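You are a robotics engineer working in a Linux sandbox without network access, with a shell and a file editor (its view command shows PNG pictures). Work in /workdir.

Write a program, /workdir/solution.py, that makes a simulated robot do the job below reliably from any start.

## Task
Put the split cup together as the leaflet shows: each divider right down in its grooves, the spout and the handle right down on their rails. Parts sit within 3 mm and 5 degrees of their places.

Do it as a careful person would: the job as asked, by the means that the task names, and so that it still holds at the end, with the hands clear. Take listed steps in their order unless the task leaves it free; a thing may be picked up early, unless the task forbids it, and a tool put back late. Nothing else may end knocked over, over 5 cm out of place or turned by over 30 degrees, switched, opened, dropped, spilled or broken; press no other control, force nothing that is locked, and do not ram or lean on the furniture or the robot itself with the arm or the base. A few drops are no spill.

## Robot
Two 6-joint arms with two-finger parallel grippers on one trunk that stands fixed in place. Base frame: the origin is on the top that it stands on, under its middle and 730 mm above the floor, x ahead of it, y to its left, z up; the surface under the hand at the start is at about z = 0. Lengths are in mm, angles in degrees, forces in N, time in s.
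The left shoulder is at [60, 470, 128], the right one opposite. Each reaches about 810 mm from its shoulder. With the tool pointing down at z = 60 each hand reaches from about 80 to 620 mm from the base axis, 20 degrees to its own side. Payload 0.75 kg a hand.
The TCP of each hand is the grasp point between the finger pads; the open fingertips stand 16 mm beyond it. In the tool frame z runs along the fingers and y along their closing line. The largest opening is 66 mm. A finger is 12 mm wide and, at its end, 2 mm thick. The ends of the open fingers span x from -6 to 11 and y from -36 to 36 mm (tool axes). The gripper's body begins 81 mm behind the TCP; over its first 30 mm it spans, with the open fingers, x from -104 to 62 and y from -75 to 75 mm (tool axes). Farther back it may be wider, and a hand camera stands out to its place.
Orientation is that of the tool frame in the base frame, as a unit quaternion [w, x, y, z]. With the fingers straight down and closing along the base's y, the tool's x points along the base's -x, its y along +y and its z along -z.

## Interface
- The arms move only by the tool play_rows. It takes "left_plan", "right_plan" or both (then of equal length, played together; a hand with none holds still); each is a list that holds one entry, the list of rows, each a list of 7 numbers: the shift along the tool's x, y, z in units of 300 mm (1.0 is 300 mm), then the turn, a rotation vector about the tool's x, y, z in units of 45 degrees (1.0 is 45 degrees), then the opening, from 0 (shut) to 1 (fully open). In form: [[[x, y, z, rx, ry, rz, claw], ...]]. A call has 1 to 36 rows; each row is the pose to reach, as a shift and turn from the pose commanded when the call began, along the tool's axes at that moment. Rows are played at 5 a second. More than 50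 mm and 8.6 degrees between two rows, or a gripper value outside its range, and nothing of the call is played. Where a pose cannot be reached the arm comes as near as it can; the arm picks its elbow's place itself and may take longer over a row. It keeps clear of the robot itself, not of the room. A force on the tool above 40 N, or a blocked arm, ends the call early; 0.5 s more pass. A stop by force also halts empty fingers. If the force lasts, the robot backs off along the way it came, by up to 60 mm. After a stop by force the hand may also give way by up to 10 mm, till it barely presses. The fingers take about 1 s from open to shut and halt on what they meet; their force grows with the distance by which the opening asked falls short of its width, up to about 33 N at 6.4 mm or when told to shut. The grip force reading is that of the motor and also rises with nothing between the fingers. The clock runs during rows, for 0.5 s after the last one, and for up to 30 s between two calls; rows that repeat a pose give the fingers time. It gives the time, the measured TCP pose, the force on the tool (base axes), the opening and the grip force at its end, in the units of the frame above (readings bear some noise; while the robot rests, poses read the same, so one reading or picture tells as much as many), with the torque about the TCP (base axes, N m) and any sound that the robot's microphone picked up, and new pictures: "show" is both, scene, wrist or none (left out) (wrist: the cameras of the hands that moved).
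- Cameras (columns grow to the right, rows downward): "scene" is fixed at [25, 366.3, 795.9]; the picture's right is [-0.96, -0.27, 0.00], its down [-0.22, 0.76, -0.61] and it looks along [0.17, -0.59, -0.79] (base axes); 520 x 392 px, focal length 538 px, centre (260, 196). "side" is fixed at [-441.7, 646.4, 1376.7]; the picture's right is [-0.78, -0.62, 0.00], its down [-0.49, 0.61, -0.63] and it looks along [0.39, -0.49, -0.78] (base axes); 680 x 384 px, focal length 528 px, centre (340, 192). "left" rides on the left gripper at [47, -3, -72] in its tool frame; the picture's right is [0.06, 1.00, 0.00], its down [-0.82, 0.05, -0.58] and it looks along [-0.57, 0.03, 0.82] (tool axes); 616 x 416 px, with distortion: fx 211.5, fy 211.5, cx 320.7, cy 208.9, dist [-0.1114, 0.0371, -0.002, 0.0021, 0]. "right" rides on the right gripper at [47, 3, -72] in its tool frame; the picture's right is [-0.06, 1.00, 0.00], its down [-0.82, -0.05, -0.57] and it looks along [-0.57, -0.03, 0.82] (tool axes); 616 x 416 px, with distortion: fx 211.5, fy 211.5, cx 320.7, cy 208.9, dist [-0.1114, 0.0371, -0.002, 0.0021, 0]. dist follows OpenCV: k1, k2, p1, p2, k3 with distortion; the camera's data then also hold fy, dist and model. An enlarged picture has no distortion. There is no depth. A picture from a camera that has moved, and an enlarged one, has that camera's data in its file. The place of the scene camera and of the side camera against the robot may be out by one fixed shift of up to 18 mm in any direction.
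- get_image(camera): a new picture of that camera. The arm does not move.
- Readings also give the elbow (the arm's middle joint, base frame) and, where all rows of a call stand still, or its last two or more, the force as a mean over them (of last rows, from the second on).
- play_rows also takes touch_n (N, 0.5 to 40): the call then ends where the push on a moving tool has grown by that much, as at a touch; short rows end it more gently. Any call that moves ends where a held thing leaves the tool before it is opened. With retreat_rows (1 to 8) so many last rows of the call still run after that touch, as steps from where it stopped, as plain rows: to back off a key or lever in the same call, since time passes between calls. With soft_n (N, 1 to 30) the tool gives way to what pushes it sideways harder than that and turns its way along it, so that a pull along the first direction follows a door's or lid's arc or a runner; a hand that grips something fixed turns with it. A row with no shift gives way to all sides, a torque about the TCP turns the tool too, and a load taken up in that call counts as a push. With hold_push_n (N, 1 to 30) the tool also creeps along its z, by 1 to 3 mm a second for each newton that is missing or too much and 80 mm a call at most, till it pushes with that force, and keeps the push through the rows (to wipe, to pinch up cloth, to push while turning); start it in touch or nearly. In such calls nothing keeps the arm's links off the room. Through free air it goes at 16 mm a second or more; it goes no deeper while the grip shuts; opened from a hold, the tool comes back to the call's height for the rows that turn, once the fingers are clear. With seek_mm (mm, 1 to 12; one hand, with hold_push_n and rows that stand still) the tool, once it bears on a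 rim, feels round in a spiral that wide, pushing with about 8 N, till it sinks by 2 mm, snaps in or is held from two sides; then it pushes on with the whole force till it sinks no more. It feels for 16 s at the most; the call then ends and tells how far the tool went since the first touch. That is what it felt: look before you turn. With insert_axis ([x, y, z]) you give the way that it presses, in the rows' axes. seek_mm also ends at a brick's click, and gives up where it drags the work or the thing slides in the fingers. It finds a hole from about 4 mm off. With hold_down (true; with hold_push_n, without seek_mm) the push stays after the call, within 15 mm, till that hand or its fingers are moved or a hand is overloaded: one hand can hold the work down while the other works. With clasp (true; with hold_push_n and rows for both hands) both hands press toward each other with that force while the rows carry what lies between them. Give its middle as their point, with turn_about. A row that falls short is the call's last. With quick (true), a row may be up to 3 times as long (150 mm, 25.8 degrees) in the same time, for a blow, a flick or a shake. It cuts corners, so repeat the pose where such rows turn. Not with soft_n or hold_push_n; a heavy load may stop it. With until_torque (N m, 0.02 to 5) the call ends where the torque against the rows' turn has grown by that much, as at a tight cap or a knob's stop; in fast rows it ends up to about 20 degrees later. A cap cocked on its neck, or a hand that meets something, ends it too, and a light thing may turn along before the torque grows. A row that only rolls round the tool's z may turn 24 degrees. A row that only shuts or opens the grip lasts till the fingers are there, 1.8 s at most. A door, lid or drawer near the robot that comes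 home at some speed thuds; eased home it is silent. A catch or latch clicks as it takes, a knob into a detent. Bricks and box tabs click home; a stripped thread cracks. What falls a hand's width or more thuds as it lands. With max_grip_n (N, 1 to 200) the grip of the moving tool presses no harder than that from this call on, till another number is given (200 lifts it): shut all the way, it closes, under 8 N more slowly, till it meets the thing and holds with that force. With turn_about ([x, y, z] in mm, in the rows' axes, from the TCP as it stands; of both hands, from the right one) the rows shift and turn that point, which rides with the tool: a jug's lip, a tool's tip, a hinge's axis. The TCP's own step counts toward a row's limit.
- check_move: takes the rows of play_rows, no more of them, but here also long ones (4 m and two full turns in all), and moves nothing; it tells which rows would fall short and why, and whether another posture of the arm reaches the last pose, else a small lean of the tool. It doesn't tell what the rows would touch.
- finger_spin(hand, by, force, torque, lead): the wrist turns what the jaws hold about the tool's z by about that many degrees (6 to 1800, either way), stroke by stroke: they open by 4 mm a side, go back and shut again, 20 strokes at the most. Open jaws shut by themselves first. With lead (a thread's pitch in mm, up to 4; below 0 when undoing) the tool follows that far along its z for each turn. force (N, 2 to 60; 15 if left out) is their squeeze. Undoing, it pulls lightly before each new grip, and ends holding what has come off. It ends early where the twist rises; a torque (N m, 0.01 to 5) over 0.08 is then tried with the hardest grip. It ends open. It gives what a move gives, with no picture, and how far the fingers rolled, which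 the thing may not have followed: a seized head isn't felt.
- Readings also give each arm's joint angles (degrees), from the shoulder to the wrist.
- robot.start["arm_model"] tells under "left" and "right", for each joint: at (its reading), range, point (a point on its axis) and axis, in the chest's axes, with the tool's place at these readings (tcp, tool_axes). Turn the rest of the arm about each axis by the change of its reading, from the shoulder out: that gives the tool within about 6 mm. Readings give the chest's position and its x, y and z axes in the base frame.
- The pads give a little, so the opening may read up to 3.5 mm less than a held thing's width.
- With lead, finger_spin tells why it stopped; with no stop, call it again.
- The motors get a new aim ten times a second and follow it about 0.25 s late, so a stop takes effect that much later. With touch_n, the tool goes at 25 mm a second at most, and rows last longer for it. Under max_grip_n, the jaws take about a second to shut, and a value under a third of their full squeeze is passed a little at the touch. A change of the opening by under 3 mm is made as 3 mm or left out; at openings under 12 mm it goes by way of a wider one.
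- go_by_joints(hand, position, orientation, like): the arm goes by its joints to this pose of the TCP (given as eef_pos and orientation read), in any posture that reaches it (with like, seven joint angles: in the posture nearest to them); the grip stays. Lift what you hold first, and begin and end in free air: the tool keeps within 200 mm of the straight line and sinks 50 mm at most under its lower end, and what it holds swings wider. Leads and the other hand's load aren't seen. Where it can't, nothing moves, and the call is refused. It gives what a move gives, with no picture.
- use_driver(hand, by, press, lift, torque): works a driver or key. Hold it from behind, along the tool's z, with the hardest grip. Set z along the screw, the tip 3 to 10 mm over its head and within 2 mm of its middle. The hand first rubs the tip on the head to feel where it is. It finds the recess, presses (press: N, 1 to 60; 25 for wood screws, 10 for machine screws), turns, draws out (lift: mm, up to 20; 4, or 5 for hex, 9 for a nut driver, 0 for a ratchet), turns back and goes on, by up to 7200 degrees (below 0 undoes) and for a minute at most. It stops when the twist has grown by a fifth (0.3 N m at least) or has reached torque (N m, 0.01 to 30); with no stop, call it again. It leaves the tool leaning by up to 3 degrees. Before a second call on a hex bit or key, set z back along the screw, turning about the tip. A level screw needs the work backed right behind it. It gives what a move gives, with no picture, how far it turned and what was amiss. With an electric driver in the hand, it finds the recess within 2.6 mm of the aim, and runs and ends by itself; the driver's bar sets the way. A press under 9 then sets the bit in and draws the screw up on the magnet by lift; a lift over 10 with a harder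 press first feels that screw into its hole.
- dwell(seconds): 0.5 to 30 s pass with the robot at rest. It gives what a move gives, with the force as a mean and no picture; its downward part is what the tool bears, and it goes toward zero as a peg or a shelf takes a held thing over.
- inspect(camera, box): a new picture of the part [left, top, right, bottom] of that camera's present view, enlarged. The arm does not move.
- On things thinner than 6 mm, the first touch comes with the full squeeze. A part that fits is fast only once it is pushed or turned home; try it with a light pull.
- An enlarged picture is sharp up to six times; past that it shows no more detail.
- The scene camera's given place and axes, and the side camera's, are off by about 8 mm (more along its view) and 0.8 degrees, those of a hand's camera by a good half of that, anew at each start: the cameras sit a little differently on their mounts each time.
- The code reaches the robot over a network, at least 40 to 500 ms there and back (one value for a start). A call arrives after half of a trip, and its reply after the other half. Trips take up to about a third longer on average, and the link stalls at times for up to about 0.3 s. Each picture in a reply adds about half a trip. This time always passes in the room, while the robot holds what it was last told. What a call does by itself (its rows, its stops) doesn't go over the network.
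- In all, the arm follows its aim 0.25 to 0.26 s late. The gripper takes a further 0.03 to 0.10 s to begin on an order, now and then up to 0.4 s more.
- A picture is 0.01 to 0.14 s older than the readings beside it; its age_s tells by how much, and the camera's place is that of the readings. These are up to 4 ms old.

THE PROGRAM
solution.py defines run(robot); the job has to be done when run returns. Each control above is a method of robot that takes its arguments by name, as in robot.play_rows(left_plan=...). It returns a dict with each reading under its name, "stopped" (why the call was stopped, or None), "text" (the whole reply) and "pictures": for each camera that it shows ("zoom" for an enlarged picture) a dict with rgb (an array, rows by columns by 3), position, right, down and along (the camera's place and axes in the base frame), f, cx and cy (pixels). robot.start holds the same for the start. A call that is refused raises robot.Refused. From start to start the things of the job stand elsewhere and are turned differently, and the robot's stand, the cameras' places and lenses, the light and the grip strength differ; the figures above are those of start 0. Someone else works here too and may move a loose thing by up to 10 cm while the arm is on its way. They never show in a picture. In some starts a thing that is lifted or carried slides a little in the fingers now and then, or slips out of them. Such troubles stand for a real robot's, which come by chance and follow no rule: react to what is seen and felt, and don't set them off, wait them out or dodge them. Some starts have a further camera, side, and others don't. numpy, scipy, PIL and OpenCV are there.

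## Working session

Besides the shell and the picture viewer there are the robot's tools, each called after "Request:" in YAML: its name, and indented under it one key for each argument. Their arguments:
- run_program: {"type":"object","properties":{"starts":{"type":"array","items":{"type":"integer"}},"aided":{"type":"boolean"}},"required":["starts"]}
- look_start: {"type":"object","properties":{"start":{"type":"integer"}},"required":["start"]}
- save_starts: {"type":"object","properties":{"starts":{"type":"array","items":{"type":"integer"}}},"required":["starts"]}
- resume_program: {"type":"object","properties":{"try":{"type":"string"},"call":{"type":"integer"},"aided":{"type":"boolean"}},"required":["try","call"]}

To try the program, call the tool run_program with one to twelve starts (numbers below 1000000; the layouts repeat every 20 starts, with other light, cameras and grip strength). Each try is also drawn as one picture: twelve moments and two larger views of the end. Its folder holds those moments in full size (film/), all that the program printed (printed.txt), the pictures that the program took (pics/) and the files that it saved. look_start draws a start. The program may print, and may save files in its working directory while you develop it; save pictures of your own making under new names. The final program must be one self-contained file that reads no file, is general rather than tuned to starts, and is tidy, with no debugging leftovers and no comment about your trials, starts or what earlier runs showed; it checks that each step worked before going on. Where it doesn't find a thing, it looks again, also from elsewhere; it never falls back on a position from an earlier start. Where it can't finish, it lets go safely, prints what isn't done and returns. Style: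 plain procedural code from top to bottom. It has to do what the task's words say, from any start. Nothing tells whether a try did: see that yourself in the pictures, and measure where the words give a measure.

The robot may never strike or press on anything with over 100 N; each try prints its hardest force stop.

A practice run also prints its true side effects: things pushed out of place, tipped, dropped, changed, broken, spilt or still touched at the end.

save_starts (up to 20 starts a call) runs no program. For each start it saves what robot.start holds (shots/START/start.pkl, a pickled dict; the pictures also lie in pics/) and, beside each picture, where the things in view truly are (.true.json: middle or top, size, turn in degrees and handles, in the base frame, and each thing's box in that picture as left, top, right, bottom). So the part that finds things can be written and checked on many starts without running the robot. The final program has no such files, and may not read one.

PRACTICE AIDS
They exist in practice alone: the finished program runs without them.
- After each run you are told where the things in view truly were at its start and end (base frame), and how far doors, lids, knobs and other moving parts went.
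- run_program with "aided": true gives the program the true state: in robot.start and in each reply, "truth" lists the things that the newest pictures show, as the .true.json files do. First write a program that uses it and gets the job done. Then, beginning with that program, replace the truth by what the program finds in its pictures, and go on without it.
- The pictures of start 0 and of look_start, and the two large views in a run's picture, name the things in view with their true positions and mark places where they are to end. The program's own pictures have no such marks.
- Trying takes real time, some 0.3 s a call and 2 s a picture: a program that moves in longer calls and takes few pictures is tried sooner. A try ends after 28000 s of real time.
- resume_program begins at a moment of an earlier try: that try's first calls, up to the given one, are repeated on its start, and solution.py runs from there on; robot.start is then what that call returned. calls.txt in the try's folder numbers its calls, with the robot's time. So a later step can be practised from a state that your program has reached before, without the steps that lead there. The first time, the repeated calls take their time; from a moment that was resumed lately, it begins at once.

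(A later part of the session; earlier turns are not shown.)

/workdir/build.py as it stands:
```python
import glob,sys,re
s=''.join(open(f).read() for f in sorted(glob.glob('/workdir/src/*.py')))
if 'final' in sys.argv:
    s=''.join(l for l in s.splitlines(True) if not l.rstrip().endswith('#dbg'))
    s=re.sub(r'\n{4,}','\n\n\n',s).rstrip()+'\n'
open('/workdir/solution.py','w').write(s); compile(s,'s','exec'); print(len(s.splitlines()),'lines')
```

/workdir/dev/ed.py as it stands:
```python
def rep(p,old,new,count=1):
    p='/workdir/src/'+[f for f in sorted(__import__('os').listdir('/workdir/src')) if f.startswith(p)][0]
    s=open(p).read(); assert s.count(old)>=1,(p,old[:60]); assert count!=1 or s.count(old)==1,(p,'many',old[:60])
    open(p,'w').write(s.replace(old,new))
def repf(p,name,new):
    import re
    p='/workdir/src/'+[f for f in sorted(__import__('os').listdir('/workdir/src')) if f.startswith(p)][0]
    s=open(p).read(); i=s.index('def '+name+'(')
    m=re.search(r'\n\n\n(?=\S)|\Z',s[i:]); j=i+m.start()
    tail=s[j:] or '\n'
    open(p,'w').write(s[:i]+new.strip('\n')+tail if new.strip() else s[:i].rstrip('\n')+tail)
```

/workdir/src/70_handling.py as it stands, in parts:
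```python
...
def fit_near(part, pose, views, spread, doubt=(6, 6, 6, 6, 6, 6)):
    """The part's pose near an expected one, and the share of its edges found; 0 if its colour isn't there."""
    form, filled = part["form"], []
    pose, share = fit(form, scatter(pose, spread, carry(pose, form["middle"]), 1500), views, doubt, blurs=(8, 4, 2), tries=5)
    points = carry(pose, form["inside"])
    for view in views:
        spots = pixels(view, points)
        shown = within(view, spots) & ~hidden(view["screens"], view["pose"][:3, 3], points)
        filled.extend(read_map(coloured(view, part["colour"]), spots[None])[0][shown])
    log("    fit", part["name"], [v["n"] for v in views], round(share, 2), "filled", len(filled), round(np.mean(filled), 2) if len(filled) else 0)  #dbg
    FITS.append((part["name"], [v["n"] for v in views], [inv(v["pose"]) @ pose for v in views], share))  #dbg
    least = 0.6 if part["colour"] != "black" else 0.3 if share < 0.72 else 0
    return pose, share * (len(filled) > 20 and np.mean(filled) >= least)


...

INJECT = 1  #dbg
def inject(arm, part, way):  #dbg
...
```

```bash
cd /workdir && cat src/40_paths.py src/50_survey.py 
```

```text
# ---------------------------------------------------------------- keeping clear, and looking

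COVER_TOP = 110
ROOM = {"table": (TABLE, np.eye(4)), "pole": (POLE, np.eye(4)), "walls": (WALLS, np.eye(4))}


def fingers(pose, opening):
    return [(FINGERS[side], pose @ shift(0, side * opening / 2, 0)) for side in (-1, 1)]


def body(arm, angles, opening=None):
    """The arm's shapes at these angles: fingers, palm, links and what it holds."""
    frames = chain(arm, angles)
    load = [(arm["load"]["form"], frames[6] @ arm["grasp"])] if arm["load"] else []
    return (fingers(frames[6], arm["width"] if opening is None else opening)
            + [(PALM, frames[6]), (FOREARM, frames[2]), (UPPER_ARM, frames[1])] + load)


def other_arm(arm):
    return ARMS["left" if arm["name"] == "right" else "right"]


def lying_about(but=None):
    return [(part["form"], part["pose"]) for part in PARTS if part["pose"] is not None and part is not but]


def obstacles(arm):
    """What an arm on its way keeps clear of; the cover lies over all that stands on the board."""
    return ([ROOM[name] for name in ("table", "pole", "walls", "cover", "leaflet") if name in ROOM]
            + [piece for piece in lying_about() if carry(piece[1], piece[0]["cloud"])[:, 2].max() > COVER_TOP]
            + body(other_arm(arm), joints(other_arm(arm))))


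def margin(arm):
    return 15 if len(arm["sightings"]) > 2 else 30


def route(arm, goal):
    """The shortest clear way to these joint angles by a few raised postures, as a list of stops, or None."""
    things, start = obstacles(arm), joints(arm)
    least = min([margin(arm)] + [clearance(body(arm, angles), things) - 1 for angles in (start, goal)])
    raised = [angles - [0, lift, 0, 0, 0, 0] for angles in (start, goal, (start + goal) / 2) for lift in (10, 25, 45)]
    stops = [start, goal] + [angles for angles in raised if angles[1] > LOW[1]] + [resting(arm)]
    free = {}

    def clear(i, j):
        if (i, j) not in free:
            count = 3 + int((abs(stops[j] - stops[i]) * [10, 10, 8, 4, 5, 2]).sum() / 35)
            free[i, j] = all(clearance(body(arm, angles), things, least + 1) > least
                             for angles in np.linspace(stops[i], stops[j], count)[1:])
        return free[i, j]

    ways = [(0, *between, 1) for count in range(4) for between in itertools.permutations(range(2, len(stops)), count)]
    for way in sorted(ways, key=lambda way: sum(abs(stops[i] - stops[j]).max() + 10 for i, j in zip(way, way[1:]))):
        if all(clear(i, j) for i, j in zip(way, way[1:])):
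            return [stops[i] for i in way]
    return None


def travel(arm, goal):
    stops = None if goal is None else route(arm, goal)
    return stops is not None and follow(arm, [angles for a, b in zip(stops, stops[1:]) for angles in swing(arm, a, b)], rest=2)


def resting(arm):
    return angles_for(arm, shift(270, 0.85 * arm["shoulder"][1], 300) @ turn("y", 180))


def park(arm):
    return abs(joints(arm) - resting(arm)).max() < 3 or travel(arm, resting(arm))


def direction(azimuth, elevation):
    return (turn("z", azimuth) @ turn("y", -elevation))[:3, 0]


OUTLOOKS = np.array([turn("z", azimuth) @ turn("y", -90 - elevation) @ turn("z", roll)
                     for elevation in range(15, 86, 10) for azimuth in range(0, 360, 15) for roll in range(0, 360, 30)])


def vantage(arm, points, wish, distance, back=None, but=None, avoid=(), lean=12):
    """Takes the hand's camera to a free place that shows these points, from near the direction wished for.

    back: the way wished for the picture's top. but: a part that doesn't count as being in the way of the view.
    """
    target, offers = points.mean(0), []
    if arm["opening"] < 66:
        set_fingers(arm, 66)
    to_tool = turn("y", lean) @ shift(*-arm["mount"][:3, 3])
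    for outlook in OUTLOOKS[-OUTLOOKS[:, :3, 2] @ wish > 0.35]:
        eye = target - distance * outlook[:3, 2]
        angles = reach(arm, frame(eye, outlook[:3, :3]) @ to_tool)
        if angles is not None:
            effort = 0.06 * abs(angles - joints(arm)).max() + (0 if back is None else 25 * norm(outlook[:3, 0] - back))
            offers.append((np.degrees(np.arccos(min(-outlook[:3, 2] @ wish, 1))) + effort, eye, angles))
    things, fair = obstacles(arm) + list(avoid), []
    screens = [ROOM[name] for name in ("cup", "pole") if name in ROOM] + lying_about(but)
    screens += body(other_arm(arm), joints(other_arm(arm)))[:5]
    for cost, eye, angles in sorted(offers, key=lambda offer: offer[0]):
        if len(fair) >= 60 or fair and cost > min(offer[0] for offer in fair) + 5:
            break
        if clearance(body(arm, angles), things) > margin(arm) + 5:
            fair.append((cost + 90 * hidden(screens, eye, points).mean(), angles))
    return any(travel(arm, angles) for _, angles in sorted(fair, key=lambda offer: offer[0])[:4])


def snap(name, centre=None, radius=0):
    """An enlarged picture of a ball about this centre, or all that the camera sees. None if it is out of view."""
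    lens = ROBOT["is"].start["pictures"][name]
    pose = tool(ARMS[name]) @ eye_in_tool(ARMS[name]) if name in ARMS else camera_pose(lens)
    middle = half = np.array(lens["rgb"].shape[1::-1]) / 2
    if centre is not None:
        local = carry(inv(pose), centre)
        rays = (local[:2] + radius * np.array([[1, 0], [-1, 0], [0, 1], [0, -1]])) / max(local[2], 1)
        square, (k1, k2) = (rays ** 2).sum(1, keepdims=True), lens.get("dist", [0, 0])[:2]
        spots = rays * (1 + k1 * square + k2 * square ** 2) * lens["f"] + [lens["cx"], lens["cy"]]
        if (abs(spots.mean(0) - middle) > half).any():
            return None
        half = half * np.clip((np.ptp(spots, axis=0) / half / 2).max(), 1 / 6, 1)
        middle = np.clip((spots.min(0) + spots.max(0)) / 2, half, 2 * middle - half)
    reply = ROBOT["is"].inspect(camera=name, box=np.r_[middle - half, middle + half].tolist())
    view = view_of(reply["pictures"]["zoom"], pose)
    view["camera"] = name
    view["robot"] = [piece for arm in ARMS.values() for piece in body(arm, joints(arm))[:2 if arm["name"] == name else 5]]
    view["robot"] += [(PEDESTAL, frame(arm["shoulder"])) for arm in ARMS.values()]
    view["screens"] = list(view["robot"])
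    PICS.append(dict(pic=reply["pictures"]["zoom"], pose=pose, cam=name, truth=reply.get("truth"), tag=ROBOT.get("tag"), robot=[p for _, p in view["robot"]], arms={n: dict(read=a["read"], q=joints(a), tool=tool(a), width=a["width"], errors=a["errors"]) for n, a in ARMS.items()}))  #dbg
    view["n"] = len(PICS) - 1  #dbg
    return view


# ---------------------------------------------------------------- the cup, and the arms' calibration

RIM = CUP["edges"][CUP["edges"][:, 0, 2] > 79.5]
WHITE = {}
SLIDE = np.array([1, 1, 0, 0, 0, 1]) + 1e-3


def cup_pose():
    return ROOM["cup"][1]


def peaks(poses, scores, count, apart):
    """The best few poses that lie apart from each other."""
    best = []
    while len(best) < count and scores.max() > -np.inf:
        best.append(poses[scores.argmax()])
        scores = np.where(norm(poses[:, :3, 3] - best[-1][:3, 3], axis=1) < apart, -np.inf, scores)
    return best


def cup_places(view):
    """Where the picture shows a bright ring of the rim's size."""
    poses = np.array([shift(x, y, BOARD_TOP) for x in range(90, 480, 4) for y in range(-300, 300, 4)])
    ring = RIM[::10, 0] * [1, 1, 0]
    ring = unit(ring[norm(ring, axis=1) > 42])
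    inner, rim, outer = (read_map(view["tone"], pixels(view, poses[:, None, :3, 3] + radius * ring + 80 * UP)).mean(2)
                         for radius in (35, 42.5, 50))
    scores = (np.clip(rim - inner, -0.3, 0.2) + np.clip(rim - outer, -0.3, 0.2)).mean(1)
    return peaks(poses, scores, 3, 40)


def fit_cup(view, guesses, doubt, turns, blurs=(12, 6, 3)):
    """The rim first, then the turn of the grooves."""
    pose = fit(CUP, guesses, [view], doubt, blurs, tries=3, lead=RIM)[0]
    return max((refine(CUP, pose @ turn("z", angle), [view], doubt, (8, 6, 5, 4, 3, 3)) for angle in turns),
               key=lambda result: result[1])


def find_cup():
    """The cup's pose by the fixed cameras or, where they don't show it, by a hand's; None if it isn't seen."""
    for name in sorted(ROBOT["is"].start["pictures"], key=lambda name: name in ARMS):
        if name in ARMS:
            vantage(ARMS[name], MIDDLE[None], direction(np.sign(ARMS[name]["shoulder"][1]) * 120, 70), 290, direction(180, 0))
        for place in cup_places(snap(name)):
            view = snap(name, carry(place, (0, 0, 45)), 90)
            if view:
                pose, share = fit_cup(view, scatter(place, 5 * SLIDE, place[:3, 3], 500), 10 * SLIDE, range(0, 360, 6))
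                log("cup", name, pose[:3, 3], heading(pose), share)  #dbg
                if share > 0.45:
                    return shift(*pose[:2, 3], BOARD_TOP) @ turn("z", heading(pose))
        if name in ARMS:
            park(ARMS[name])
    return None


def whiteness(view, cup):
    """The colour of the cup's rim in this picture."""
    ring = unit(RIM[:, 0] * [1, 1, 0]) * 42.5 + 80 * UP
    return np.median(read_map(view["rgb"], pixels(view, carry(cup, ring))[None])[0], 0)


def sight_cup(arm):
    """Finds where the hand's camera truly is, by the cup, and calibrates the arm anew. Gives the picture, or None."""
    cup, known, doubt = cup_pose(), len(arm["sightings"]), [20, 20, 20, 6, 6, 6]
    pose = cup
    if not known:
        view = snap(arm["name"], carry(cup, (0, 0, 55)), 125)
        guesses = scatter(cup, [15, 15, 8, 4, 4, 4], view["pose"][:3, 3], 5000)
        rim = carry(fit(CUP, guesses, [view], doubt, blurs=(10, 5, 3), tries=3, lead=RIM)[0], 80 * UP)
        pose = frame(rim - 80 * UP, cup[:3, :3])
    view = snap(arm["name"], carry(pose, (0, 0, 55)), 80)
    if view is None:
        return None
    guesses = scatter(pose, [6, 6, 6, 3, 3, 1], carry(pose, 80 * UP), 3000)
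    pose, share = fit_cup(view, guesses, doubt, range(-18, 19, 2) if known < 3 else range(-6, 7, 3))
    seen = cup @ inv(pose) @ view["pose"]
    log("sight", arm["name"], view["n"], round(share, 2), offset(view["pose"], seen))  #dbg
    if share < 0.76:
        return None
    WHITE[arm["name"]] = whiteness(view, pose)
    view["pose"] = seen
    arm["sightings"].append((arm["read"], seen))
    calibrate(arm)
    return view


def calibrate_on_cup(arm):
    """Looks at the cup from several sides and with several turns of the wrist. Gives the pictures that served."""
    side, views = np.sign(arm["shoulder"][1]), []
    rim = carry(cup_pose(), RIM[::24, 0] + UP)
    for azimuth, elevation, back in ((110, 55, 180), (90, 45, 90), (55, 55, 0), (90, 80, -45), (145, 55, 225), (100, 70, 130),
                                     (70, 65, 180), (130, 70, 45), (100, 55, -90)):
        if len(views) < 6 and vantage(arm, rim, direction(side * azimuth, elevation), 200 if views else 230,
                                      direction(side * back, 0)):
            views += filter(None, [sight_cup(arm)])
    log("errors", arm["errors"])  #dbg
    return views


def place_cup(pose):
    """Enters the cup and its board. Till the leaflet is found, the hands stay out of the space behind the board."""
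    ROOM.update(cup=(CUP_OUTSIDE, pose), board=(BOARD, pose), peg=(PEG, pose), cover=(COVER, pose), leaflet=(BEHIND, frame(pose[:3, 3])))


def move_cup(motion, views):
    """Corrects the cup's place, and with it the places of the cameras that saw it."""
    place_cup(motion @ cup_pose())
    for view in views:
        view["pose"] = motion @ view["pose"]
    for arm in ARMS.values():
        arm["sightings"] = [(read, motion @ seen) for read, seen in arm["sightings"]]
        if arm["sightings"]:
            calibrate(arm)


COVER = shape([box(-110, 200, -290, 290, -20, COVER_TOP - BOARD_TOP)], spacing=30)
BEHIND = shape([slab(150, 400, -400, 400, 0) + slab(290, 400, -400, 400, 270)], spacing=30)
MIDDLE = np.array([260.0, 0, 80])
```

```bash
cd /workdir && cat src/55_finding.py
```

```text
# ---------------------------------------------------------------- finding the leaflet and the parts

def look_over_all(slant=0):
    """Wide pictures of the whole board by both hands."""
    for arm in ARMS.values():
        side = np.sign(arm["shoulder"][1])
        vantage(arm, carry(cup_pose(), [[50, 60 * side, 115]]), direction(side * (110 + slant) + 35, 70 - abs(slant) / 3), 260, direction(180, 0))
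    for arm in ARMS.values():
        sight_cup(arm)
    return [snap(name) for name in ARMS]


def outline(view, pieces):
    """Where these placed shapes lie in the picture."""
    mask = np.zeros(view["rgb"].shape[:2], np.uint8)
    for form, pose in pieces:
        for lump in form["lumps"]:
            points = carry(pose, lump)
            if (points - view["pose"][:3, 3]).dot(view["pose"][:3, 2]).max() > 0:
                cv2.fillConvexPoly(mask, cv2.convexHull((8 * pixels(view, points).clip(-9999, 9999)).astype(np.int32)), 1, shift=3)
    return mask


def robot_in(view):
    if "robot" not in view["maps"]:
        size = 3 + 2 * int(view["f"] / 70)
        view["maps"]["robot"] = cv2.dilate(outline(view, view["robot"]), np.ones((size, size))) > 0
    return view["maps"]["robot"]


def coloured(view, colour):
    """Where the picture has the colour of a part."""
    if colour not in view["maps"]:
        tone = np.log((cv2.GaussianBlur(view["rgb"].astype(np.float32), (0, 0), 1) + 6) / WHITE[view["camera"]])
        red, blue = tone[..., 0] - tone[..., 1], tone[..., 2] - tone[..., 1]
        if colour == "black":
            mask = (tone.max(2) < -1.15) & (np.hypot(red, blue) < 0.25) & ~robot_in(view)
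        else:
            mask = {"teal": (red < -0.18) & (abs(blue) < -0.5 * red), "blue": (blue > 0.24) & (blue > -0.55 * red) & (red < -0.05),
                    "red": (red > 0.42) & (blue > -0.8 * red), "yellow": (blue < -0.48) & (red > 0.08) & (red < -0.5 * blue)}[colour]
        view["maps"][colour] = mask.astype(np.float32)
    return view["maps"][colour]


def find_leaflet(views):
    """The leaflet's pose, by the step from its white margin to what lies round it; None if it isn't seen."""
    slope = unit(np.array([148.0, 0, 258]))
    inner, outer = (np.array([[0, y, 4] + inset * slope for y in range(-200, 201, 20)]
                             + [[0, side * (210 - inset), 4] + up * slope for side in (-1, 1) for up in range(20, 290, 25)])
                    for inset in (5, -7))

    def scores(poses):
        total = 0
        for view in views:
            spots = [pixels(view, ring @ poses[:, :3, :3].transpose(0, 2, 1) + poses[:, None, :3, 3]) for ring in (inner, outer)]
            blue = np.where(robot_in(view), np.nan, view["tone"][..., 2]).astype(np.float32)
            step = np.clip(read_map(blue, spots[0]) - read_map(blue, spots[1]), -0.1, 0.15)
            total = total + np.nansum(step * within(view, spots[0]) * within(view, spots[1]), 1)
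        return total

    grid = np.array([(x, y, 0, 0, 0, angle) for x in range(140, 330, 6) for y in range(-220, 221, 10) for angle in range(-21, 22, 2)])
    poses = shift(*cup_pose()[:2, 3], 0) @ twist(grid, (0, 0, 0))
    for spread in (3, 2, 1):
        best = poses[np.argsort(-scores(poses))[:30]]
        poses = np.concatenate([scatter(pose, spread * SLIDE * [1, 2, 1, 1, 1, 0.4], pose[:3, 3], 60) for pose in best])
    pose, share = refine(LEAFLET, best[0], views, 3 * SLIDE, (3, 3, 2, 2))
    log("leaflet", best[0][:3, 3], pose[:3, 3], heading(pose), scores(best[:1]), share)  #dbg
    return pose if scores(best[:1])[0] > 2 else None


def spots_of(part, views, count=3):
    """The likeliest places of a thing of the part's colour: where all pictures that show the place have that colour."""
    tall = part["form"]["high"][2]
    grid = np.stack(np.meshgrid(np.arange(-220, 300, 5), np.arange(-400, 400, 5), (8, 20, 35, 0.6 * tall + BOARD_TOP, 105)), -1)
    points = grid.reshape(len(grid), -1, 3) + cup_pose()[:3, 3] * [1, 1, 0]
    votes = []
    for view in views:
        mask = cv2.dilate(coloured(view, part["colour"]), np.ones((3, 3)))
        misleading = [ROOM["leaflet"], ROOM["pole"]] + [ROOM["cup"]] * (part["colour"] == "black")
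        alike = [(other["form"], other["pose"]) for other in PARTS if other["colour"] == part["colour"] and other["pose"] is not None]
        mask = mask * (1 - 0.8 * outline(view, misleading)) * (1 - cv2.dilate(outline(view, alike), np.ones((5, 5))))
        blur = 0.3 * part["form"]["radius"] * view["f"] / norm(view["pose"][:3, 3] - cup_pose()[:3, 3])
        spots = pixels(view, points)
        shown = within(view, spots) & (read_map(robot_in(view).astype(np.float32), spots) < 0.5)
        votes.append(np.where(shown, read_map(cv2.GaussianBlur(mask.astype(np.float32), (0, 0), blur), spots), np.nan).ravel())
    seen = np.isfinite(votes).sum(0)
    scores = np.exp(np.nansum(np.log(np.add(votes, 0.005)), 0) / np.maximum(seen, 1)) * np.array([0, 0.3, 1, 1, 1])[seen]
    points = points.reshape(-1, 3)
    for arm in ARMS.values():
        scores[norm((points - arm["shoulder"])[:, :2], axis=1) < 145] = 0
    if ROOM["leaflet"][0] is LEAFLET:
        local = carry(inv(ROOM["leaflet"][1]), points)
        scores[(local[:, 0] - 0.574 * local[:, 2] > -4) & (abs(local[:, 1]) < 215)] = 0
    best = []
    while len(best) < count and scores.max() > 0.03:
        best.append(points[scores.argmax()])
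        log("spot", part["name"], best[-1], round(scores.max(), 2))  #dbg
        scores[norm((points - best[-1])[:, :2], axis=1) < 55] = 0
    return best


def resting_poses(form):
    """The shape on each face that it can lie on, with its middle over the origin."""
    corners = np.concatenate(form["lumps"])
    hull, faces = ConvexHull(corners), []
    for plane in hull.equations:
        face = corners[abs(corners @ plane[:3] + plane[3]) < 0.05]
        if np.linalg.svd(face - face.mean(0), compute_uv=False)[1] > 2 and all(plane[:3] @ other[:3] < 0.999 for other in faces):
            faces.append(plane)
    poses = [frame(axes=Rotation.align_vectors([-UP], [plane[:3]])[0].as_matrix()) for plane in faces]
    return [shift(*-carry(pose, form["middle"])[:2], -carry(pose, corners)[:, 2].min()) @ pose for pose in poses]


def blob_near(view, part, spot):
    """The patch of the part's colour at about this place, and a small copy of the view that shows it."""
    mask = cv2.morphologyEx(coloured(view, part["colour"]), cv2.MORPH_OPEN, np.ones((3, 3))).astype(np.uint8)
    count, labels, sizes, centres = cv2.connectedComponentsWithStats(mask)
    per_mm = view["f"] / norm(view["pose"][:3, 3] - spot)
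    worth = sizes[1:, 4] / per_mm ** 2 * np.exp(-(norm(centres[1:] - pixels(view, spot), axis=1) / per_mm / part["form"]["radius"] / 1.3) ** 2)
    if count < 2 or worth.max() < 30:
        return None
    scale = 1.5 / per_mm
    small = cv2.resize((labels == 1 + worth.argmax()).astype(np.float32), None, fx=scale, fy=scale, interpolation=cv2.INTER_AREA)
    blind = cv2.resize(robot_in(view).astype(np.float32), small.shape[::-1])
    return {"rgb": small, "seen": 1 - blind, "f": view["f"] * scale, "centre": (view["centre"] + 0.5) * scale - 0.5,
            "pose": view["pose"], "middle": centroid(small)}


def centroid(mask):
    moments = cv2.moments(mask)
    return np.array([moments["m10"], moments["m01"]]) / max(moments["m00"], 1e-6)


def meeting_point(blobs, spots, near):
    """The point that best lies on the rays through these pixels."""
    stiffness, pull = np.diag([1e-4, 1e-4, 1e-2]), near * [1e-4, 1e-4, 1e-2]
    for blob, spot in zip(blobs, spots):
        ray = unit(blob["pose"][:3, :3] @ np.r_[(spot - blob["centre"]) / blob["f"], 1])
        across = np.eye(3) - np.outer(ray, ray)
        stiffness, pull = stiffness + across, pull + across @ blob["pose"][:3, 3]
    return np.linalg.solve(stiffness, pull)


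def overlap(form, pose, blobs):
    drawn = [outline(blob, [(form, pose)]) * blob["seen"] for blob in blobs]
    return np.mean([np.minimum(mask, blob["rgb"]).sum() / np.maximum(mask, blob["rgb"]).sum() for mask, blob in zip(drawn, blobs)])


def pose_from_blobs(part, views, spot):
    """Tries the part's outline in many attitudes on the patches of its colour, then fits its edges. Gives (pose, worth)."""
    form = part["form"]
    blobs = list(filter(None, (blob_near(view, part, spot) for view in views)))
    if not blobs:
        return None, 0
    centre = meeting_point(blobs, [blob["middle"] for blob in blobs], spot)

    def placed(pose):
        pose = shift(*centre - carry(pose, form["middle"])) @ pose
        drawn = [centroid(outline(blob, [(form, pose)])) for blob in blobs]
        pose = shift(*centre - meeting_point(blobs, drawn, centre)) @ pose
        return overlap(form, pose, blobs), pose

    resting = [turn("z", angle) @ pose for pose in resting_poses(form) for angle in range(0, 360, 6)]
    tumbled = [frame(axes=axes) for axes in Rotation.random(1500, random_state=CHANCE).as_matrix()]
    best = None, 0
    for attitudes in (resting, tumbled):
        tried, starts = sorted(map(placed, attitudes), key=lambda result: -result[0]), []
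        for _, pose in tried:
            if len(starts) < 12 and all(norm(offset(pose, other @ twin)[3:]) > 10 for other in starts for twin in part["twins"]):
                starts.append(pose)
        for pose in starts:
            pose, share = fit(form, scatter(pose, [3, 3, 4, 3, 3, 3], centre, 200), views, [8, 8, 8, 8, 8, 8], blurs=(8, 4), tries=1)
            worth = (2 * share + overlap(form, pose, blobs)) / 3
            best = max(best, (pose, worth), key=lambda result: result[1])
        log("  blobs", len(blobs), "iou", round(tried[0][0], 2), "worth", round(best[1], 2), "iou", round(overlap(form, best[0], blobs), 2))  #dbg
        if best[1] > 0.78:
            break
    return best


def look_at(name, part, centre, spare=25):
    """An enlarged picture of the part's surroundings, with all else that is known as screens."""
    view = snap(name, centre, part["form"]["radius"] + spare)
    if view:
        view["screens"] += lying_about(part) + [piece for key, piece in ROOM.items() if key == "cup" or key.startswith("stand")]
    return view


def nearer_arm(spot):
    return min(ARMS.values(), key=lambda arm: norm(arm["shoulder"] - spot))


def look_closely(part, spot):
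    """Two pictures of a place from different sides."""
    arm, views = nearer_arm(spot), []
    park(other_arm(arm))
    side = np.sign(arm["shoulder"][1])
    for azimuth, elevation in ((85, 65), (165, 55)):
        if vantage(arm, spot + CHANCE.uniform(-15, 15, (12, 3)) + 10 * UP, direction(side * azimuth, elevation), 250 - spot[2] / 2, but=part):
            views += filter(None, [look_at(arm["name"], part, spot)])
    return views


def levelled(form, pose, most=180):
    """The pose turned so that the part lies on its nearest face, if that takes at most so many degrees."""
    lying = max(resting_poses(form), key=lambda option: option[2, :3] @ pose[2, :3])
    lean = Rotation.align_vectors([UP], [pose[:3, :3] @ lying[2, :3]])[0].as_rotvec(degrees=True)
    return twist(np.r_[0, 0, 0, lean], carry(pose, form["middle"])) @ pose if norm(lean) < most else pose


def height_over_floor(form, pose):
    """The gap between a placed shape and the board or the table under it."""
    points = carry(pose, form["cloud"])
    over_board = depth_outside(BOARD["planes"], carry(inv(ROOM["board"][1]), points * [1, 1, 0] + BOARD_TOP / 2 * UP)) < -1.5
    return (points[:, 2] - BOARD_TOP * over_board).min()


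def rested(form, pose):
    """The pose set level on the board or the table, if it is nearly so; one that leans is only set down on them."""
    pose = levelled(form, pose, 3)
    height = height_over_floor(form, pose)
    return shift(0, 0, -height) @ pose if height < 6 else pose


def occupied(part, pose):
    """Whether another part is known to be at this place."""
    middle = carry(pose, part["form"]["middle"])
    return any(norm(carry(place, form["middle"]) - middle) < 5 for form, place in lying_about(part))


def adopt(part, views, spot):
    """Fits the part at this spot; keeps the pose if it is good and no other part is there."""
    pose, worth = pose_from_blobs(part, views, spot)
    if worth < (0.66 if part["colour"] == "black" else 0.7):
        return False
    middle, lowest = carry(pose, part["form"]["middle"]), carry(pose, part["form"]["cloud"])[:, 2].min()
    log("found", part["name"], [v["n"] for v in views], round(worth, 2), middle, round(heading(pose), 1), pose[2, :3], round(lowest, 1))  #dbg
    spots = [pixels(view, carry(pose, part["form"]["cloud"])) for view in views]
    shown = max((within(view, at) & (read_map(robot_in(view) * np.float32(1), at[None])[0] < 0.5)).mean() for view, at in zip(views, spots))
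    if lowest < -8 or shown < 0.75 or occupied(part, pose):
        return False
    pose = rested(part["form"], pose)
    part["pose"] = max((pose @ twin for twin in part["twins"]), key=lambda option: option[2, 2])
    if "divider" in part["name"] and pose[2, 2] > 0.98 and lowest < BOARD_TOP + 6 and norm(middle[:2] - cup_pose()[:2, 3]) > 60:
        ROOM["stand %d %d" % tuple(middle[:2] / 20)] = STAND, shift(*pose[:2, 3], BOARD_TOP) @ turn("z", heading(pose))
    return True


def find_parts(parts, wide=None):
    """Looks for those parts from above and, where that isn't enough, from close by and from other sides."""
    for part in parts:
        part["pose"] = None
    for slant in (0, 40, -35) if parts else ():
        wide = wide or look_over_all(slant)
        for closely in (False, True):
            for part in parts:
                for spot in spots_of(part, wide, 3 if closely else 1) if part["pose"] is None else ():
                    views = look_closely(part, spot) if closely else [look_at(name, part, spot) for name in ARMS]
                    views = [view for view in views if view and blob_near(view, part, spot)]
                    if len(views) > 1 - closely and adopt(part, views, spot):
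                        break
        if all(part["pose"] is not None for part in parts):
            break
        wide = None
    return all(part["pose"] is not None for part in parts)
```

```bash
cd /workdir && cat src/60_planning.py; cat src/10_geometry.py
```

```text
# ---------------------------------------------------------------- choosing a grasp

TIP = np.array([2.3, 0, 17])
SAFE = COVER_TOP + 18
SHUT = {"width": 0, "spares": [2]}
BALL = shape([prism(2, 5, 9)])


def grasps(part):
    """All ways in which the fingers fit on the part: the tool's pose in the part's frame, and how far they may open."""
    if "grasps" not in part:
        part["grasps"], itself = [], [(part["form"], np.eye(4))]
        twins = [twin for twin in part["twins"] if twin[2, 2] < 0] + [np.eye(4)]
        for place, angle, deep, flip in itertools.product(part["grips"], range(0, 360, 10), (7, 4, 1.4, -2), (0, 180)):
            width, way = place["size"][1], turn("y", angle)
            bite = deep + (place["size"] / 2 / (abs(way[:3, 2]) + 1e-6)).min()
            hand = place["frame"] @ way @ turn("z", flip) @ shift(-TIP[0], 0, deep - TIP[2])
            if bite < 2.5 or clearance(fingers(hand, width + 1), itself, 1) < 0.2 or gap((PALM, hand), itself[0], 31) < 30:
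                continue
            spares = [spare for spare in (18, 11, 6) if width + spare <= 66 and all(
                clearance(fingers(hand @ shift(0, 0, -back), width + spare), itself, 3) > 2 for back in (0, 8, 20))]
            part["grasps"] += [{"hand": twin @ hand, "place": place, "width": width, "spares": spares, "bite": bite,
                                "cost": place["cost"] + 120 / bite + 2 * (7 - deep)} for twin in twins if spares]
    return part["grasps"]


def slant(pose):
    return np.degrees(np.arccos(np.clip(-pose[2, 2], -1, 1)))


def strain(arm, pose, lean=1):
    """A cost for a leaning tool and for joints near their ends; infinite where the pose is out of reach."""
    angles = reach(arm, pose) if lean * slant(pose) < 62 else None
    if angles is None:
        return np.inf
    return lean * (0.2 * slant(pose) + 0.008 * slant(pose) ** 2) + 60 / (1.5 + leeway(arm, angles) / 2)


def surroundings(part):
    """What the part may lie on, and all else that the hand has to keep off when it is down among the things."""
    floor, things = [ROOM["table"], ROOM["board"]], []
    level = 0 if part["pose"] is None else carry(part["pose"], part["form"]["cloud"])[:, 2].min()
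    for form, pose in [piece for name, piece in ROOM.items() if name not in ("table", "board", "cover")] + lying_about(part):
        (floor if level > 20 and carry(pose, form["cloud"])[:, 2].max() < level + 2 else things).append((form, pose))
    return floor, things


def backed_out(hand):
    """The pose back along the tool's axis at which the fingertips are above all things."""
    return hand @ shift(0, 0, -max(60, (SAFE + 8 - carry(hand, TIP)[2]) / max(-hand[2, 2], 0.4)))


def way_in(arm, part, hand, grasp, more=()):
    """The cost of the straight way along the tool's axis to or from this pose, and the opening for it; or None."""
    floor, things = surroundings(part)
    things, best = things + list(more), None
    for spare in grasp["spares"]:
        opening = grasp["width"] + spare
        under = clearance(fingers(hand, opening), floor, 8)
        way = (piece for back in (0, 6, 14, 25, 45, 70) for piece in fingers(hand @ shift(0, 0, -back), opening))
        beside = under > -0.3 and clearance(way, things, 10, 1.5)
        if beside > 1.5:
            best = min(filter(None, (best, (12 / (under + 1) + 30 / beside + 90 / spare, opening))))
    if best is None:
        return None
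    far = norm(backed_out(hand)[:3, 3] - hand[:3, 3])
    postures = [reach(arm, hand @ shift(0, 0, -back)) for back in (0, 12, 30, *np.arange(far, 40, -30))]
    if any(angles is None for angles in postures) or np.ptp(postures, axis=0).max() > 90:
        return None
    room = clearance((piece for angles in postures for piece in body(dict(arm, load=None), angles)[2:]), floor + things, 25, 9)
    return (best[0] + 150 / room, best[1]) if room > 9 else None


def way_up(arm, part, pose, hand):
    """Stops for the tool that lift the part from this pose to above all things; None if there are none."""
    _, things = surroundings(part)
    first = 31 if pose[2, 2] > 0.99 else 14
    rise = max(first, SAFE - min(carry(pose, part["form"]["cloud"])[:, 2].min(), carry(hand, TIP)[2] - 8))
    near = min(2, clearance([(part["form"], pose)], things, 3) - 0.5)
    for rest in (UP, hand[:3, 2] / hand[2, 2]):
        motions = [shift(*first * UP + rest * (rise - first) * share) for share in (0, 0.25, 0.5, 0.75, 1)]
        postures = [reach(arm, motion @ hand) for motion in motions]
        if all(angles is not None for angles in postures) and np.ptp(postures, axis=0).max() < 90 and all(
                clearance(body(dict(arm, load=None), angles, 10), things, 3) > 1.5
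                and clearance([(part["form"], motion @ pose)], things, 3) > near
                for angles, motion in zip(postures, motions)):
            return [motions[0] @ hand, motions[-1] @ hand]
    return None


def taking(arm, part, grasp, pose):
    """How this grasp would take the part at this pose, or set it down there; None if it can't."""
    hand = pose @ grasp["hand"]
    way = strain(arm, hand) < np.inf and way_in(arm, part, hand, grasp)
    lift = way and way_up(arm, part, pose, hand)
    if not lift:
        return None
    return {"cost": way[0] + strain(arm, hand), "arm": arm, "grasp": grasp, "pose": pose, "opening": way[1], "lift": lift}


def seats(part):
    return [cup_pose() @ part["seat"] @ twin for twin in part["twins"]]


def hovering(part, seat):
    return shift(0, 0, SAFE - BOARD_TOP - part["seat"][2, 3]) @ seat


def seating(arm, part, grasp, seat=None):
    """How this grasp would put the part on its seat: the height to let go at, and the opening; None if it can't."""
    _, things = surroundings(part)
    ways = []
    for seat in seats(part) if seat is None else [seat]:
        hand = seat @ grasp["hand"]
        effort = max(strain(arm, hand), strain(arm, hovering(part, seat) @ grasp["hand"]))
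        for short in (1, 5, 10, 16, 24, 34) if effort < np.inf else ():
            if part["entry"] - short < 12 or ways and 3 * short + effort + 12 > min(way["cost"] for way in ways):
                break
            way = way_in(arm, part, shift(0, 0, short) @ hand, grasp)
            if way and all(clearance(fingers(shift(0, 0, short + more) @ hand, grasp["width"]), things, 2) > 1.5 for more in (8, 20, 40)):
                ways.append({"cost": way[0] + effort + 3 * short, "arm": arm, "grasp": grasp, "seat": seat, "short": short, "opening": way[1]})
    return cheapest(ways)


def cheapest(ways):
    return min(filter(None, ways), key=lambda way: way["cost"], default=None)


def best_seatings(arm, part):
    """Some of the best grasps of this arm for seating the part, with a few for each grip."""
    offers = [(grasp["cost"] + min(strain(arm, seat @ grasp["hand"]) for seat in seats(part)), grasp) for grasp in grasps(part)]
    ways = []
    for effort, grasp in sorted(offers, key=lambda offer: offer[0]):
        if effort < 120 and sum(way["grasp"]["place"] is grasp["place"] for way in ways) < 14:
            ways += filter(None, [seating(arm, part, grasp)])
    return sorted(ways, key=lambda way: way["cost"] + way["grasp"]["cost"])


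def meetings(giver, first, second):
    """Poses of a part in the air at which two hands, given in its frame, would come to it from their own sides."""
    across = unit(first[:3, 2] - second[:3, 2])
    up = unit(np.cross(across, np.cross(across, first[:3, 2] + second[:3, 2] + 0.01 * first[:3, 0])))
    back = inv(frame((first[:3, 3] + second[:3, 3]) / 2, np.c_[across, np.cross(up, across), up]))
    side = np.sign(giver["shoulder"][1])
    return [shift(x, 0, z) @ turn("z", -side * azimuth) @ turn("y", pitch) @ turn("x", roll) @ back for x, z, azimuth, pitch, roll in
            itertools.product((210, 280), (190, 240), range(50, 131, 20), (-20, 0, 20), range(0, 360, 30))]


def room_between(one, other):
    """How far two hands are apart that have these grasps on a part; 0 if they come from the same side."""
    if one["hand"][:3, 2] @ other["hand"][:3, 2] > 0.5:
        return 0
    return clearance(*(fingers(grasp["hand"], grasp["width"] + grasp["spares"][-1]) + [(PALM, grasp["hand"])]
                       for grasp in (one, other)), 16, 3)


def passing(giver, part, grasp, ways, room):
    """How the part would go from this grasp into the other hand, with the grasp of one of these ways; None if it can't."""
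    taker = other_arm(giver)
    for way in ways:
        new = way["grasp"]
        if room_between(grasp, new) < room:
            continue
        offers = [(strain(giver, pose @ grasp["hand"], 0) + strain(taker, pose @ new["hand"], 0) + CHANCE.uniform(0, 2), pose)
                  for pose in meetings(giver, grasp["hand"], new["hand"])]
        for effort, pose in sorted(offers, key=lambda offer: offer[0])[:12]:
            if effort == np.inf:
                break
            holds = [body(dict(arm, load=None), reach(arm, pose @ one["hand"]), one["width"]) for arm, one in ((giver, grasp), (taker, new))]
            comes = way_in(taker, part, pose @ new["hand"], new, holds[0])
            goes = comes and way_in(giver, part, pose @ grasp["hand"], grasp, holds[1])
            if goes and clearance(holds[0] + holds[1] + [(part["form"], pose)], [ROOM["cover"]]) > 15:
                return {"cost": 30 + way["cost"] + new["cost"] + 0.5 * (effort + comes[0] + goes[0]), "meeting": pose,
                        "grasp": new, "opening": comes[1], "letting go": goes[1]}
    return None


def handing_on(giver, part, grasp, seatings):
    """How the part would go into the other hand, which seats it or else gives it back in a better grasp; None if it can't."""
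    taker = other_arm(giver)
    between = itertools.islice((new for new in sorted(grasps(part), key=lambda new: new["cost"]) if room_between(grasp, new) > 15), 0, 60, 3)
    backs = ((passing(taker, part, new, seatings[giver["name"]], 6), new) for new in between)
    return (passing(giver, part, grasp, seatings[taker["name"]], 5)
            or passing(giver, part, grasp, ({"cost": back["cost"], "grasp": new} for back, new in backs if back), 6)
            or passing(giver, part, grasp, seatings[taker["name"]], 3))


def setting_down(arm, part, grasp, attitude):
    """How the part would be set down in this attitude at the most open place on the board; None if it can't."""
    form, things = part["form"], surroundings(part)[1]
    places = [carry(cup_pose(), (x, y, 0)) for x in range(-60, 101, 20) for y in range(-220, 221, 20)]
    places.sort(key=lambda place: 0.05 * norm(place[:2] - [240, 0]) - clearance([(BALL, frame(place))], things, form["radius"] + 15))
    lying = frame(axes=attitude[:3, :3])
    lying = shift(*-carry(lying, form["middle"])[:2], -carry(lying, form["cloud"])[:, 2].min()) @ lying
    for place in places[:40]:
        poses = [frame(place) @ turn("z", angle) @ lying for angle in range(0, 360, 30)]
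        way = cheapest(taking(arm, part, grasp, pose) for pose in poses if clearance([(form, pose)], things, 6) > 5)
        if way:
            return way
    return None


def plan_for(part):
    """The best way to take the part: with a grasp that seats it, or else one from which the other hand can take it."""
    offers = [(grasp["cost"] + strain(arm, part["pose"] @ grasp["hand"]), arm, grasp) for arm in ARMS.values() for grasp in grasps(part)]
    offers = [(cost, min(strain(arm, seat @ grasp["hand"]) for seat in seats(part)), arm, grasp) for cost, arm, grasp in offers if cost < np.inf]
    plans = []
    for first, second, arm, grasp in sorted(offers, key=lambda offer: offer[0] + offer[1]):
        take = second < np.inf and len(plans) < 16 and taking(arm, part, grasp, part["pose"])
        then = take and seating(arm, part, grasp)
        if then:
            plans.append(dict(take, cost=grasp["cost"] + take["cost"] + then["cost"], then=then))
    if plans and cheapest(plans)["cost"] < 170:
        return cheapest(plans)
    takes = (taking(arm, part, grasp, part["pose"]) for _, _, arm, grasp in sorted(offers, key=lambda offer: offer[0]))
    takes = list(itertools.islice(filter(None, takes), 100))
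    seatings, passes = {name: takes and best_seatings(arm, part) for name, arm in ARMS.items()}, 0
    for take in sorted(takes, key=lambda take: take["cost"] + take["grasp"]["cost"])[:25]:
        then = passes < 4 and handing_on(take["arm"], part, take["grasp"], seatings)
        plans.append(dict(take, cost=take["grasp"]["cost"] + take["cost"] + (then["cost"] if then else 999), then=then))
        passes += bool(then)
    return cheapest(plans)


def touches(part, point, leans):
    """The arms and poses that put the shut fingertips on this point, the easiest first."""
    hands = [frame(point) @ turn("z", azimuth) @ turn("y", 180 - lean) @ turn("z", azimuth + spin) @ shift(*-TIP)
             for lean in leans for azimuth in range(0, 360, 45 if lean else 360) for spin in (0, 90, 180, 270)]
    offers = sorted(((strain(arm, hand), arm, hand) for arm in ARMS.values() for hand in hands), key=lambda offer: offer[0])
    return ((arm, hand) for effort, arm, hand in offers if effort < np.inf and way_in(arm, part, hand, SHUT))


def dragged(part, motion):
    """The part's pose after it was pulled so far; one that leant on something lies flat then. None if it can't get there."""
    form, pose = part["form"], part["pose"]
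    points, things = carry(pose, form["cloud"]), surroundings(part)[1]
    things = things + [ROOM["board"]] * int(points[:, 2].max() < BOARD_TOP + 1 or points[:, 2].min() < 5 and "divider" not in part["name"])
    now = min(clearance([(form, pose)], things, 1), 0) - 1.5
    if any(clearance([(form, shift(*share * motion) @ pose)], things, 1) < now for share in (0.1, 0.2, 0.4, 0.6, 0.8)):
        return None
    pose = shift(*motion) @ levelled(form, pose)
    pose = shift(0, 0, -height_over_floor(form, pose)) @ pose
    return pose if clearance([(form, pose)], things, 5) > 4 else None


def plan_drag(part):
    """How a part that can't be gripped where it lies would be pulled to where it can: (arm, hand, motion) or None."""
    form, pose = part["form"], part["pose"]
    points = carry(pose, form["inside"])
    point = points[(points[:, 2] - 0.9 * norm((points - carry(pose, form["middle"]))[:, :2], axis=1)).argmax()]
    ways = []
    for length, azimuth in itertools.product((25, 45, 70, 100, 140), range(0, 360, 20)):
        motion = length * direction(azimuth, 0)
        there = dragged(part, motion)
        if there is not None:
            offers = [(grasp["cost"] + strain(arm, there @ grasp["hand"]), arm, grasp) for arm in ARMS.values() for grasp in grasps(part)
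                      if slant(there @ grasp["hand"]) < 35]
            way = next(filter(None, (taking(arm, part, grasp, there) for _, arm, grasp in sorted(offers, key=lambda offer: offer[0])[:60])), None)
            cost = way["cost"] + 0.2 * length + CHANCE.uniform(0, 8) if way else 300 - 0.1 * length + CHANCE.uniform(0, 20)
            ways.append((cost - clearance([(form, there)], surroundings(part)[1], 25), motion))
    for _, motion in sorted(ways, key=lambda way: way[0])[:20]:
        for arm, hand in touches(part, point + 1.5 * UP, (0, 15, 30, 45)):
            if all(way_in(arm, part, shift(*share * motion) @ hand, SHUT) for share in (0.25, 0.5, 0.75, 1)):
                return arm, hand, motion
    return None
# ---------------------------------------------------------------- frames

def frame(place=(0, 0, 0), axes=np.eye(3)):
    pose = np.eye(4)
    pose[:3, :3], pose[:3, 3] = axes, place
    return pose


def shift(x, y, z):
    return frame((x, y, z))


def turn(axis, degrees):
    i, j = {"x": (1, 2), "y": (2, 0), "z": (0, 1)}[axis]
    pose = np.eye(4)
    pose[i, i] = pose[j, j] = np.cos(np.radians(degrees))
    pose[j, i] = np.sin(np.radians(degrees))
    pose[i, j] = -pose[j, i]
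    return pose


def carry(pose, points):
    return np.asarray(points, float) @ pose[:3, :3].T + pose[:3, 3]


def unit(vectors):
    return vectors / (norm(vectors, axis=-1, keepdims=True) + 1e-12)


def twist(steps, centre):
    """Motions from rows of (shift in mm, rotation vector in degrees about centre)."""
    steps = np.asarray(steps, float)
    poses = np.tile(np.eye(4), steps.shape[:-1] + (1, 1))
    poses[..., :3, :3] = Rotation.from_rotvec(steps[..., 3:], degrees=True).as_matrix()
    poses[..., :3, 3] = steps[..., :3] + centre - (poses[..., :3, :3] @ np.asarray(centre, float)[..., None])[..., 0]
    return poses


def offset(pose, goal, point=(0, 0, 0)):
    """The shift of a point of the pose, and the turn, that lead to the goal."""
    spin = Rotation.from_matrix(goal[:3, :3] @ pose[:3, :3].T).as_rotvec(degrees=True)
    return np.r_[carry(goal, point) - carry(pose, point), spin]


def heading(pose):
    return np.degrees(np.arctan2(pose[1, 0], pose[0, 0]))


# ---------------------------------------------------------------- shapes

def slab(x0, x1, y0, y1, z):
    return [[x, y, z] for x in (x0, x1) for y in (y0, y1)]


def box(x0, x1, y0, y1, z0, z1):
    return slab(x0, x1, y0, y1, z0) + slab(x0, x1, y0, y1, z1)


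def plate(half_outline, half_thickness):
    return [[s * x, y, z] for x, z in half_outline for s in (-1, 1) for y in (-half_thickness, half_thickness)]


def depth_outside(planes, points):
    """For each point, how far it lies outside the nearest of some convex solids (below 0: inside)."""
    heights = points @ planes[..., :3].reshape(-1, 3).T + planes[..., 3].ravel()
    return heights.reshape(len(points), *planes.shape[:2]).max(2).min(1)


def shape(solids, plain=(), rings=(), spacing=2.0):
    """A union of convex solids: their planes, and points along the edges that a picture can show.

    Plain solids only hide and block. A ring (radius, height, outward sign) is an edge of a bright rim.
    """
    planes, edges, cloud = [], [], []
    lumps = [np.array(solid, float) for solid in list(solids) + list(plain)]
    for number, corners in enumerate(lumps):
        hull = ConvexHull(corners)
        faces = hull.equations[np.unique(hull.equations.round(2), axis=0, return_index=True)[1]]
        planes.append(faces)
        cloud.extend(corners[hull.vertices])
        for i, k in itertools.product(range(len(hull.simplices)), range(3)):
            j = hull.neighbors[i, k]
            one, other = hull.equations[i, :3], hull.equations[j, :3]
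            a, b = corners[np.delete(hull.simplices[i], k)]
            length = norm(b - a)
            if j < i or one @ other > 0.995 or length < 1.2:
                continue
            count = max(1, round(length / (spacing if length < 15 * spacing else 2 * spacing)))
            for part in (np.arange(count) + 0.5) / count:
                cloud.append(a + part * (b - a))
                if number < len(solids):
                    edges.append([cloud[-1], unit(b - a), one, other, np.zeros(3)])
    most = max(len(faces) for faces in planes)
    planes = np.array([np.resize(faces, (most, 4)) for faces in planes])
    edges = np.array(edges).reshape(-1, 5, 3)
    for one, other in ((2, 3), (3, 2)):
        inward = edges[:, other] - edges[:, one] * (edges[:, one] * edges[:, other]).sum(1, keepdims=True)
        edges = edges[depth_outside(planes, edges[:, 0] + 0.15 * edges[:, one] - 0.05 * inward) > 0]
    for (radius, height, sign), angle in itertools.product(rings, np.radians(np.arange(0, 360, 2.5))):
        out = np.array([np.cos(angle), np.sin(angle), 0])
        edges = np.vstack([edges, [[radius * out + height * UP, np.cross(UP, out), UP, sign * out, -sign * out]]])
    cloud = np.array(cloud)
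    low, high = cloud.min(0), cloud.max(0)
    grid = np.stack(np.meshgrid(*np.linspace(low + 0.5, high - 0.5, 13).T), -1).reshape(-1, 3)
    return {"lumps": lumps, "planes": planes, "edges": edges, "cloud": cloud, "inside": grid[depth_outside(planes, grid) < -0.3],
            "low": low, "high": high, "middle": (low + high) / 2, "radius": norm(high - low) / 2}


def gap(one, other, far=40):
    """About how far apart two placed shapes, each a (shape, pose), are; at most far."""
    least = norm(carry(one[1], one[0]["middle"]) - carry(other[1], other[0]["middle"])) - one[0]["radius"] - other[0]["radius"]
    if least > far:
        return far
    least, between = far, inv(other[1]) @ one[1]
    for form, points in ((other[0], carry(between, one[0]["cloud"])), (one[0], carry(inv(between), other[0]["cloud"]))):
        points = points[np.maximum(form["low"] - points, points - form["high"]).max(1) < least]
        if len(points):
            least = min(least, depth_outside(form["planes"], points).min())
    return least


def clearance(ones, others, far=40, hopeless=-5):
    """The least gap between two sets of placed shapes, at most far; the search ends once it is hopeless."""
    for one, other in itertools.product(ones, others):
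        far = gap(one, other, far)
        if far < hopeless:
            break
    return far


def prism(radius, z0, z1):
    return [[radius * np.cos(a), radius * np.sin(a), z] for a in np.radians(np.arange(0, 360, 15)) for z in (z0, z1)]


def cup_shape():
    """Origin under the middle of the cup; the grooves run along y, and the spout's rail is at +y."""
    solids = []
    for (groove, inner), side, end in itertools.product(
            ((0, 35.9), (13, 33.3), (-13, 33.3), (26, 25.3), (-26, 25.3)), (-1, 1), (-1, 1)):
        outer = np.sqrt(42.5 ** 2 - (groove + 3.2 * side) ** 2)
        solids.append([[groove + side * x, end * y, z] for y in (inner, outer)
                       for x, z in ((1.8, 3), (4.4, 3), (1.8, 75), (3.7, 79), (4.4, 79))])
    for end, half, stop, top in ((1, 5.5, 50, 74), (-1, 8, 18, 66)):
        solids.append(box(-half, half, 48.5 * end, 52.5 * end, stop, top - 4)
                      + slab(2 - half, half - 2, 49.7 * end, 51.3 * end, top))
        solids.append(box(-3, 3, 43 * end, 49.5 * end, stop, top - 4) + slab(-1.5, 1.5, 43 * end, 49.5 * end, top))
        solids.append(box(-9, 9, 42.5 * end, 56 * end, 0, stop))
    wall = [[[r * np.cos(a), r * np.sin(a), z] for r in (41.1, 44) for a in np.radians([at, at + 15]) for z in (0, 79.9)]
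            for at in range(0, 360, 15)]
    nest = [box(45 * s, 55 * s, -20, 20, 0, 12) for s in (-1, 1)] + [box(-20, 20, 46 * s, 66 * s, 0, 12) for s in (-1, 1)]
    return shape(solids, wall + nest, rings=((44, 80, 1), (40.9, 80, -1)))


def divider_shape(width):
    """Origin in the middle of the lower edge; the plate lies in x and z."""
    half = width / 2
    return shape([plate([(half - 2, 0), (half, 3), (half, 75)], 1.5), plate([(13, 70), (13, 89), (9, 93)], 1.5)])


def channel(slot, wall, z0, z1):
    """The T-slot that slides on a rail; origin under the middle of the slot, the cup's side at -x."""
    back, side = 2.5 + wall, slot + wall
    solids = [box(2.5, back, -side, side, z0, z1)]
    for s in (-1, 1):
        solids += [box(-back, back, s * slot, s * side, z0, z1), box(-back, -2.5, s * 3.5, s * side, z0, z1)]
    return solids


def spout_shape():
    walls = [box(-5.5, -5.5, 16 * s, 18.6 * s, 27, 40) + box(19.5, 19.5, 6 * s, 8.6 * s, 27, 34) for s in (-1, 1)]
    floor = box(-5.5, -5.5, -18.6, 18.6, 27, 30) + box(19.5, 19.5, -8.6, 8.6, 27, 30)
    return shape(channel(5.9, 3, 0, 28) + walls + [floor], spacing=1.5)


def handle_shape():
    """A little under its true size, as its rounded edges show it."""
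    loop = [box(4.5, 39.2, -7.75, 7.75, *ends) for ends in ((0.45, 7.7), (44.3, 51.55))] + [box(29.7, 39.2, -7.75, 7.75, 7, 45)]
    return shape(channel(8.45, 2.85, 0.45, 51.55) + loop, spacing=1.5)


CUP = cup_shape()
CUP_OUTSIDE = shape([prism(44.3, 0, 80), box(-5.5, 5.5, 43, 52.5, 50, 74), box(-9, 9, 43, 56, 0, 50), box(-8, 8, -52.5, -43, 18, 66),
                     box(-9, 9, -56, -43, 0, 18), box(-55, 55, -20, 20, 0, 12), box(-20, 20, -66, 66, 0, 12)], spacing=3)
BOARD_TOP = 11.0
BOARD = shape([box(-105, 145, -280, 280, -BOARD_TOP, 0)], spacing=3)
PEG = shape([box(89, 101, 78, 84, 0, 17)], spacing=3)
STAND = shape([box(-24, 24, -8, 8, 0, 24)], spacing=4)
TABLE = shape([box(-200, 900, -900, 900, -200, 0)], spacing=200)
LEAFLET = shape([slab(0, 3, -210, 210, 4) + slab(148, 151, -210, 210, 262)], spacing=5)
POLE = shape([prism(46, 0, 75), slab(-28, 28, -25, 25, 70) + slab(-215, -160, -25, 25, 620)], spacing=12)

WALLS = shape([box(-400, 900, 640 * side, 900 * side, 0, 900) for side in (-1, 1)], spacing=400)
PEDESTAL = shape([prism(95, -128, 0), prism(135, -128, -110), box(-200, 0, -70, 70, -128, -50)], spacing=50)

FINGERS = {side: shape([slab(-3.5, 8, 0, 2 * side, 17) + slab(-21, 18, 3 * side, 23 * side, -25)
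                        + slab(-31, 31, 4.5 * side, 28 * side, -45) + slab(-23, 23, 7 * side, 27 * side, -70)]) for side in (-1, 1)}
PALM = shape([box(-25, 25, -76, 76, -101, -68), box(25, 62, -11, 11, -92, -67), box(-110, -25, -23, 23, -137, -88),
              box(-45, 28, -36, 36, -220, -101)], spacing=10)
FOREARM = shape([box(-32, 32, -40, 40, -35, 325)], spacing=12)
UPPER_ARM = shape([box(-75, 35, -40, 40, 0, 335)], spacing=15)
```

```bash
cd /workdir && python - <<'E'
exec(open('dev/ed.py').read())
rep('70','''    least = 0.6 if part["colour"] != "black" else 0.3 if share < 0.72 else 0
''','''    least = 0.25 if part["colour"] != "black" else 0.15 if share < 0.72 else 0
''')
rep('70','INJECT = 1','INJECT = 0')
E
python build.py && cat lg.sh
```

```text
1861 lines
#!/bin/bash
# usage: lg.sh run [from-regex] [max lines]
sed -e 's/  */ /g; s/np.float64//g' runs/$1/log.txt | grep -v "^sight\|blobs\|^spot\|^ *settled\|^ *cup \(left\|right\)\|^ *fit \|^ *down \|^ *\[" | cut -c1-170 | awk -v p="${2:-.}" '$0~p{f=1} f' | head -${3:-40}
```

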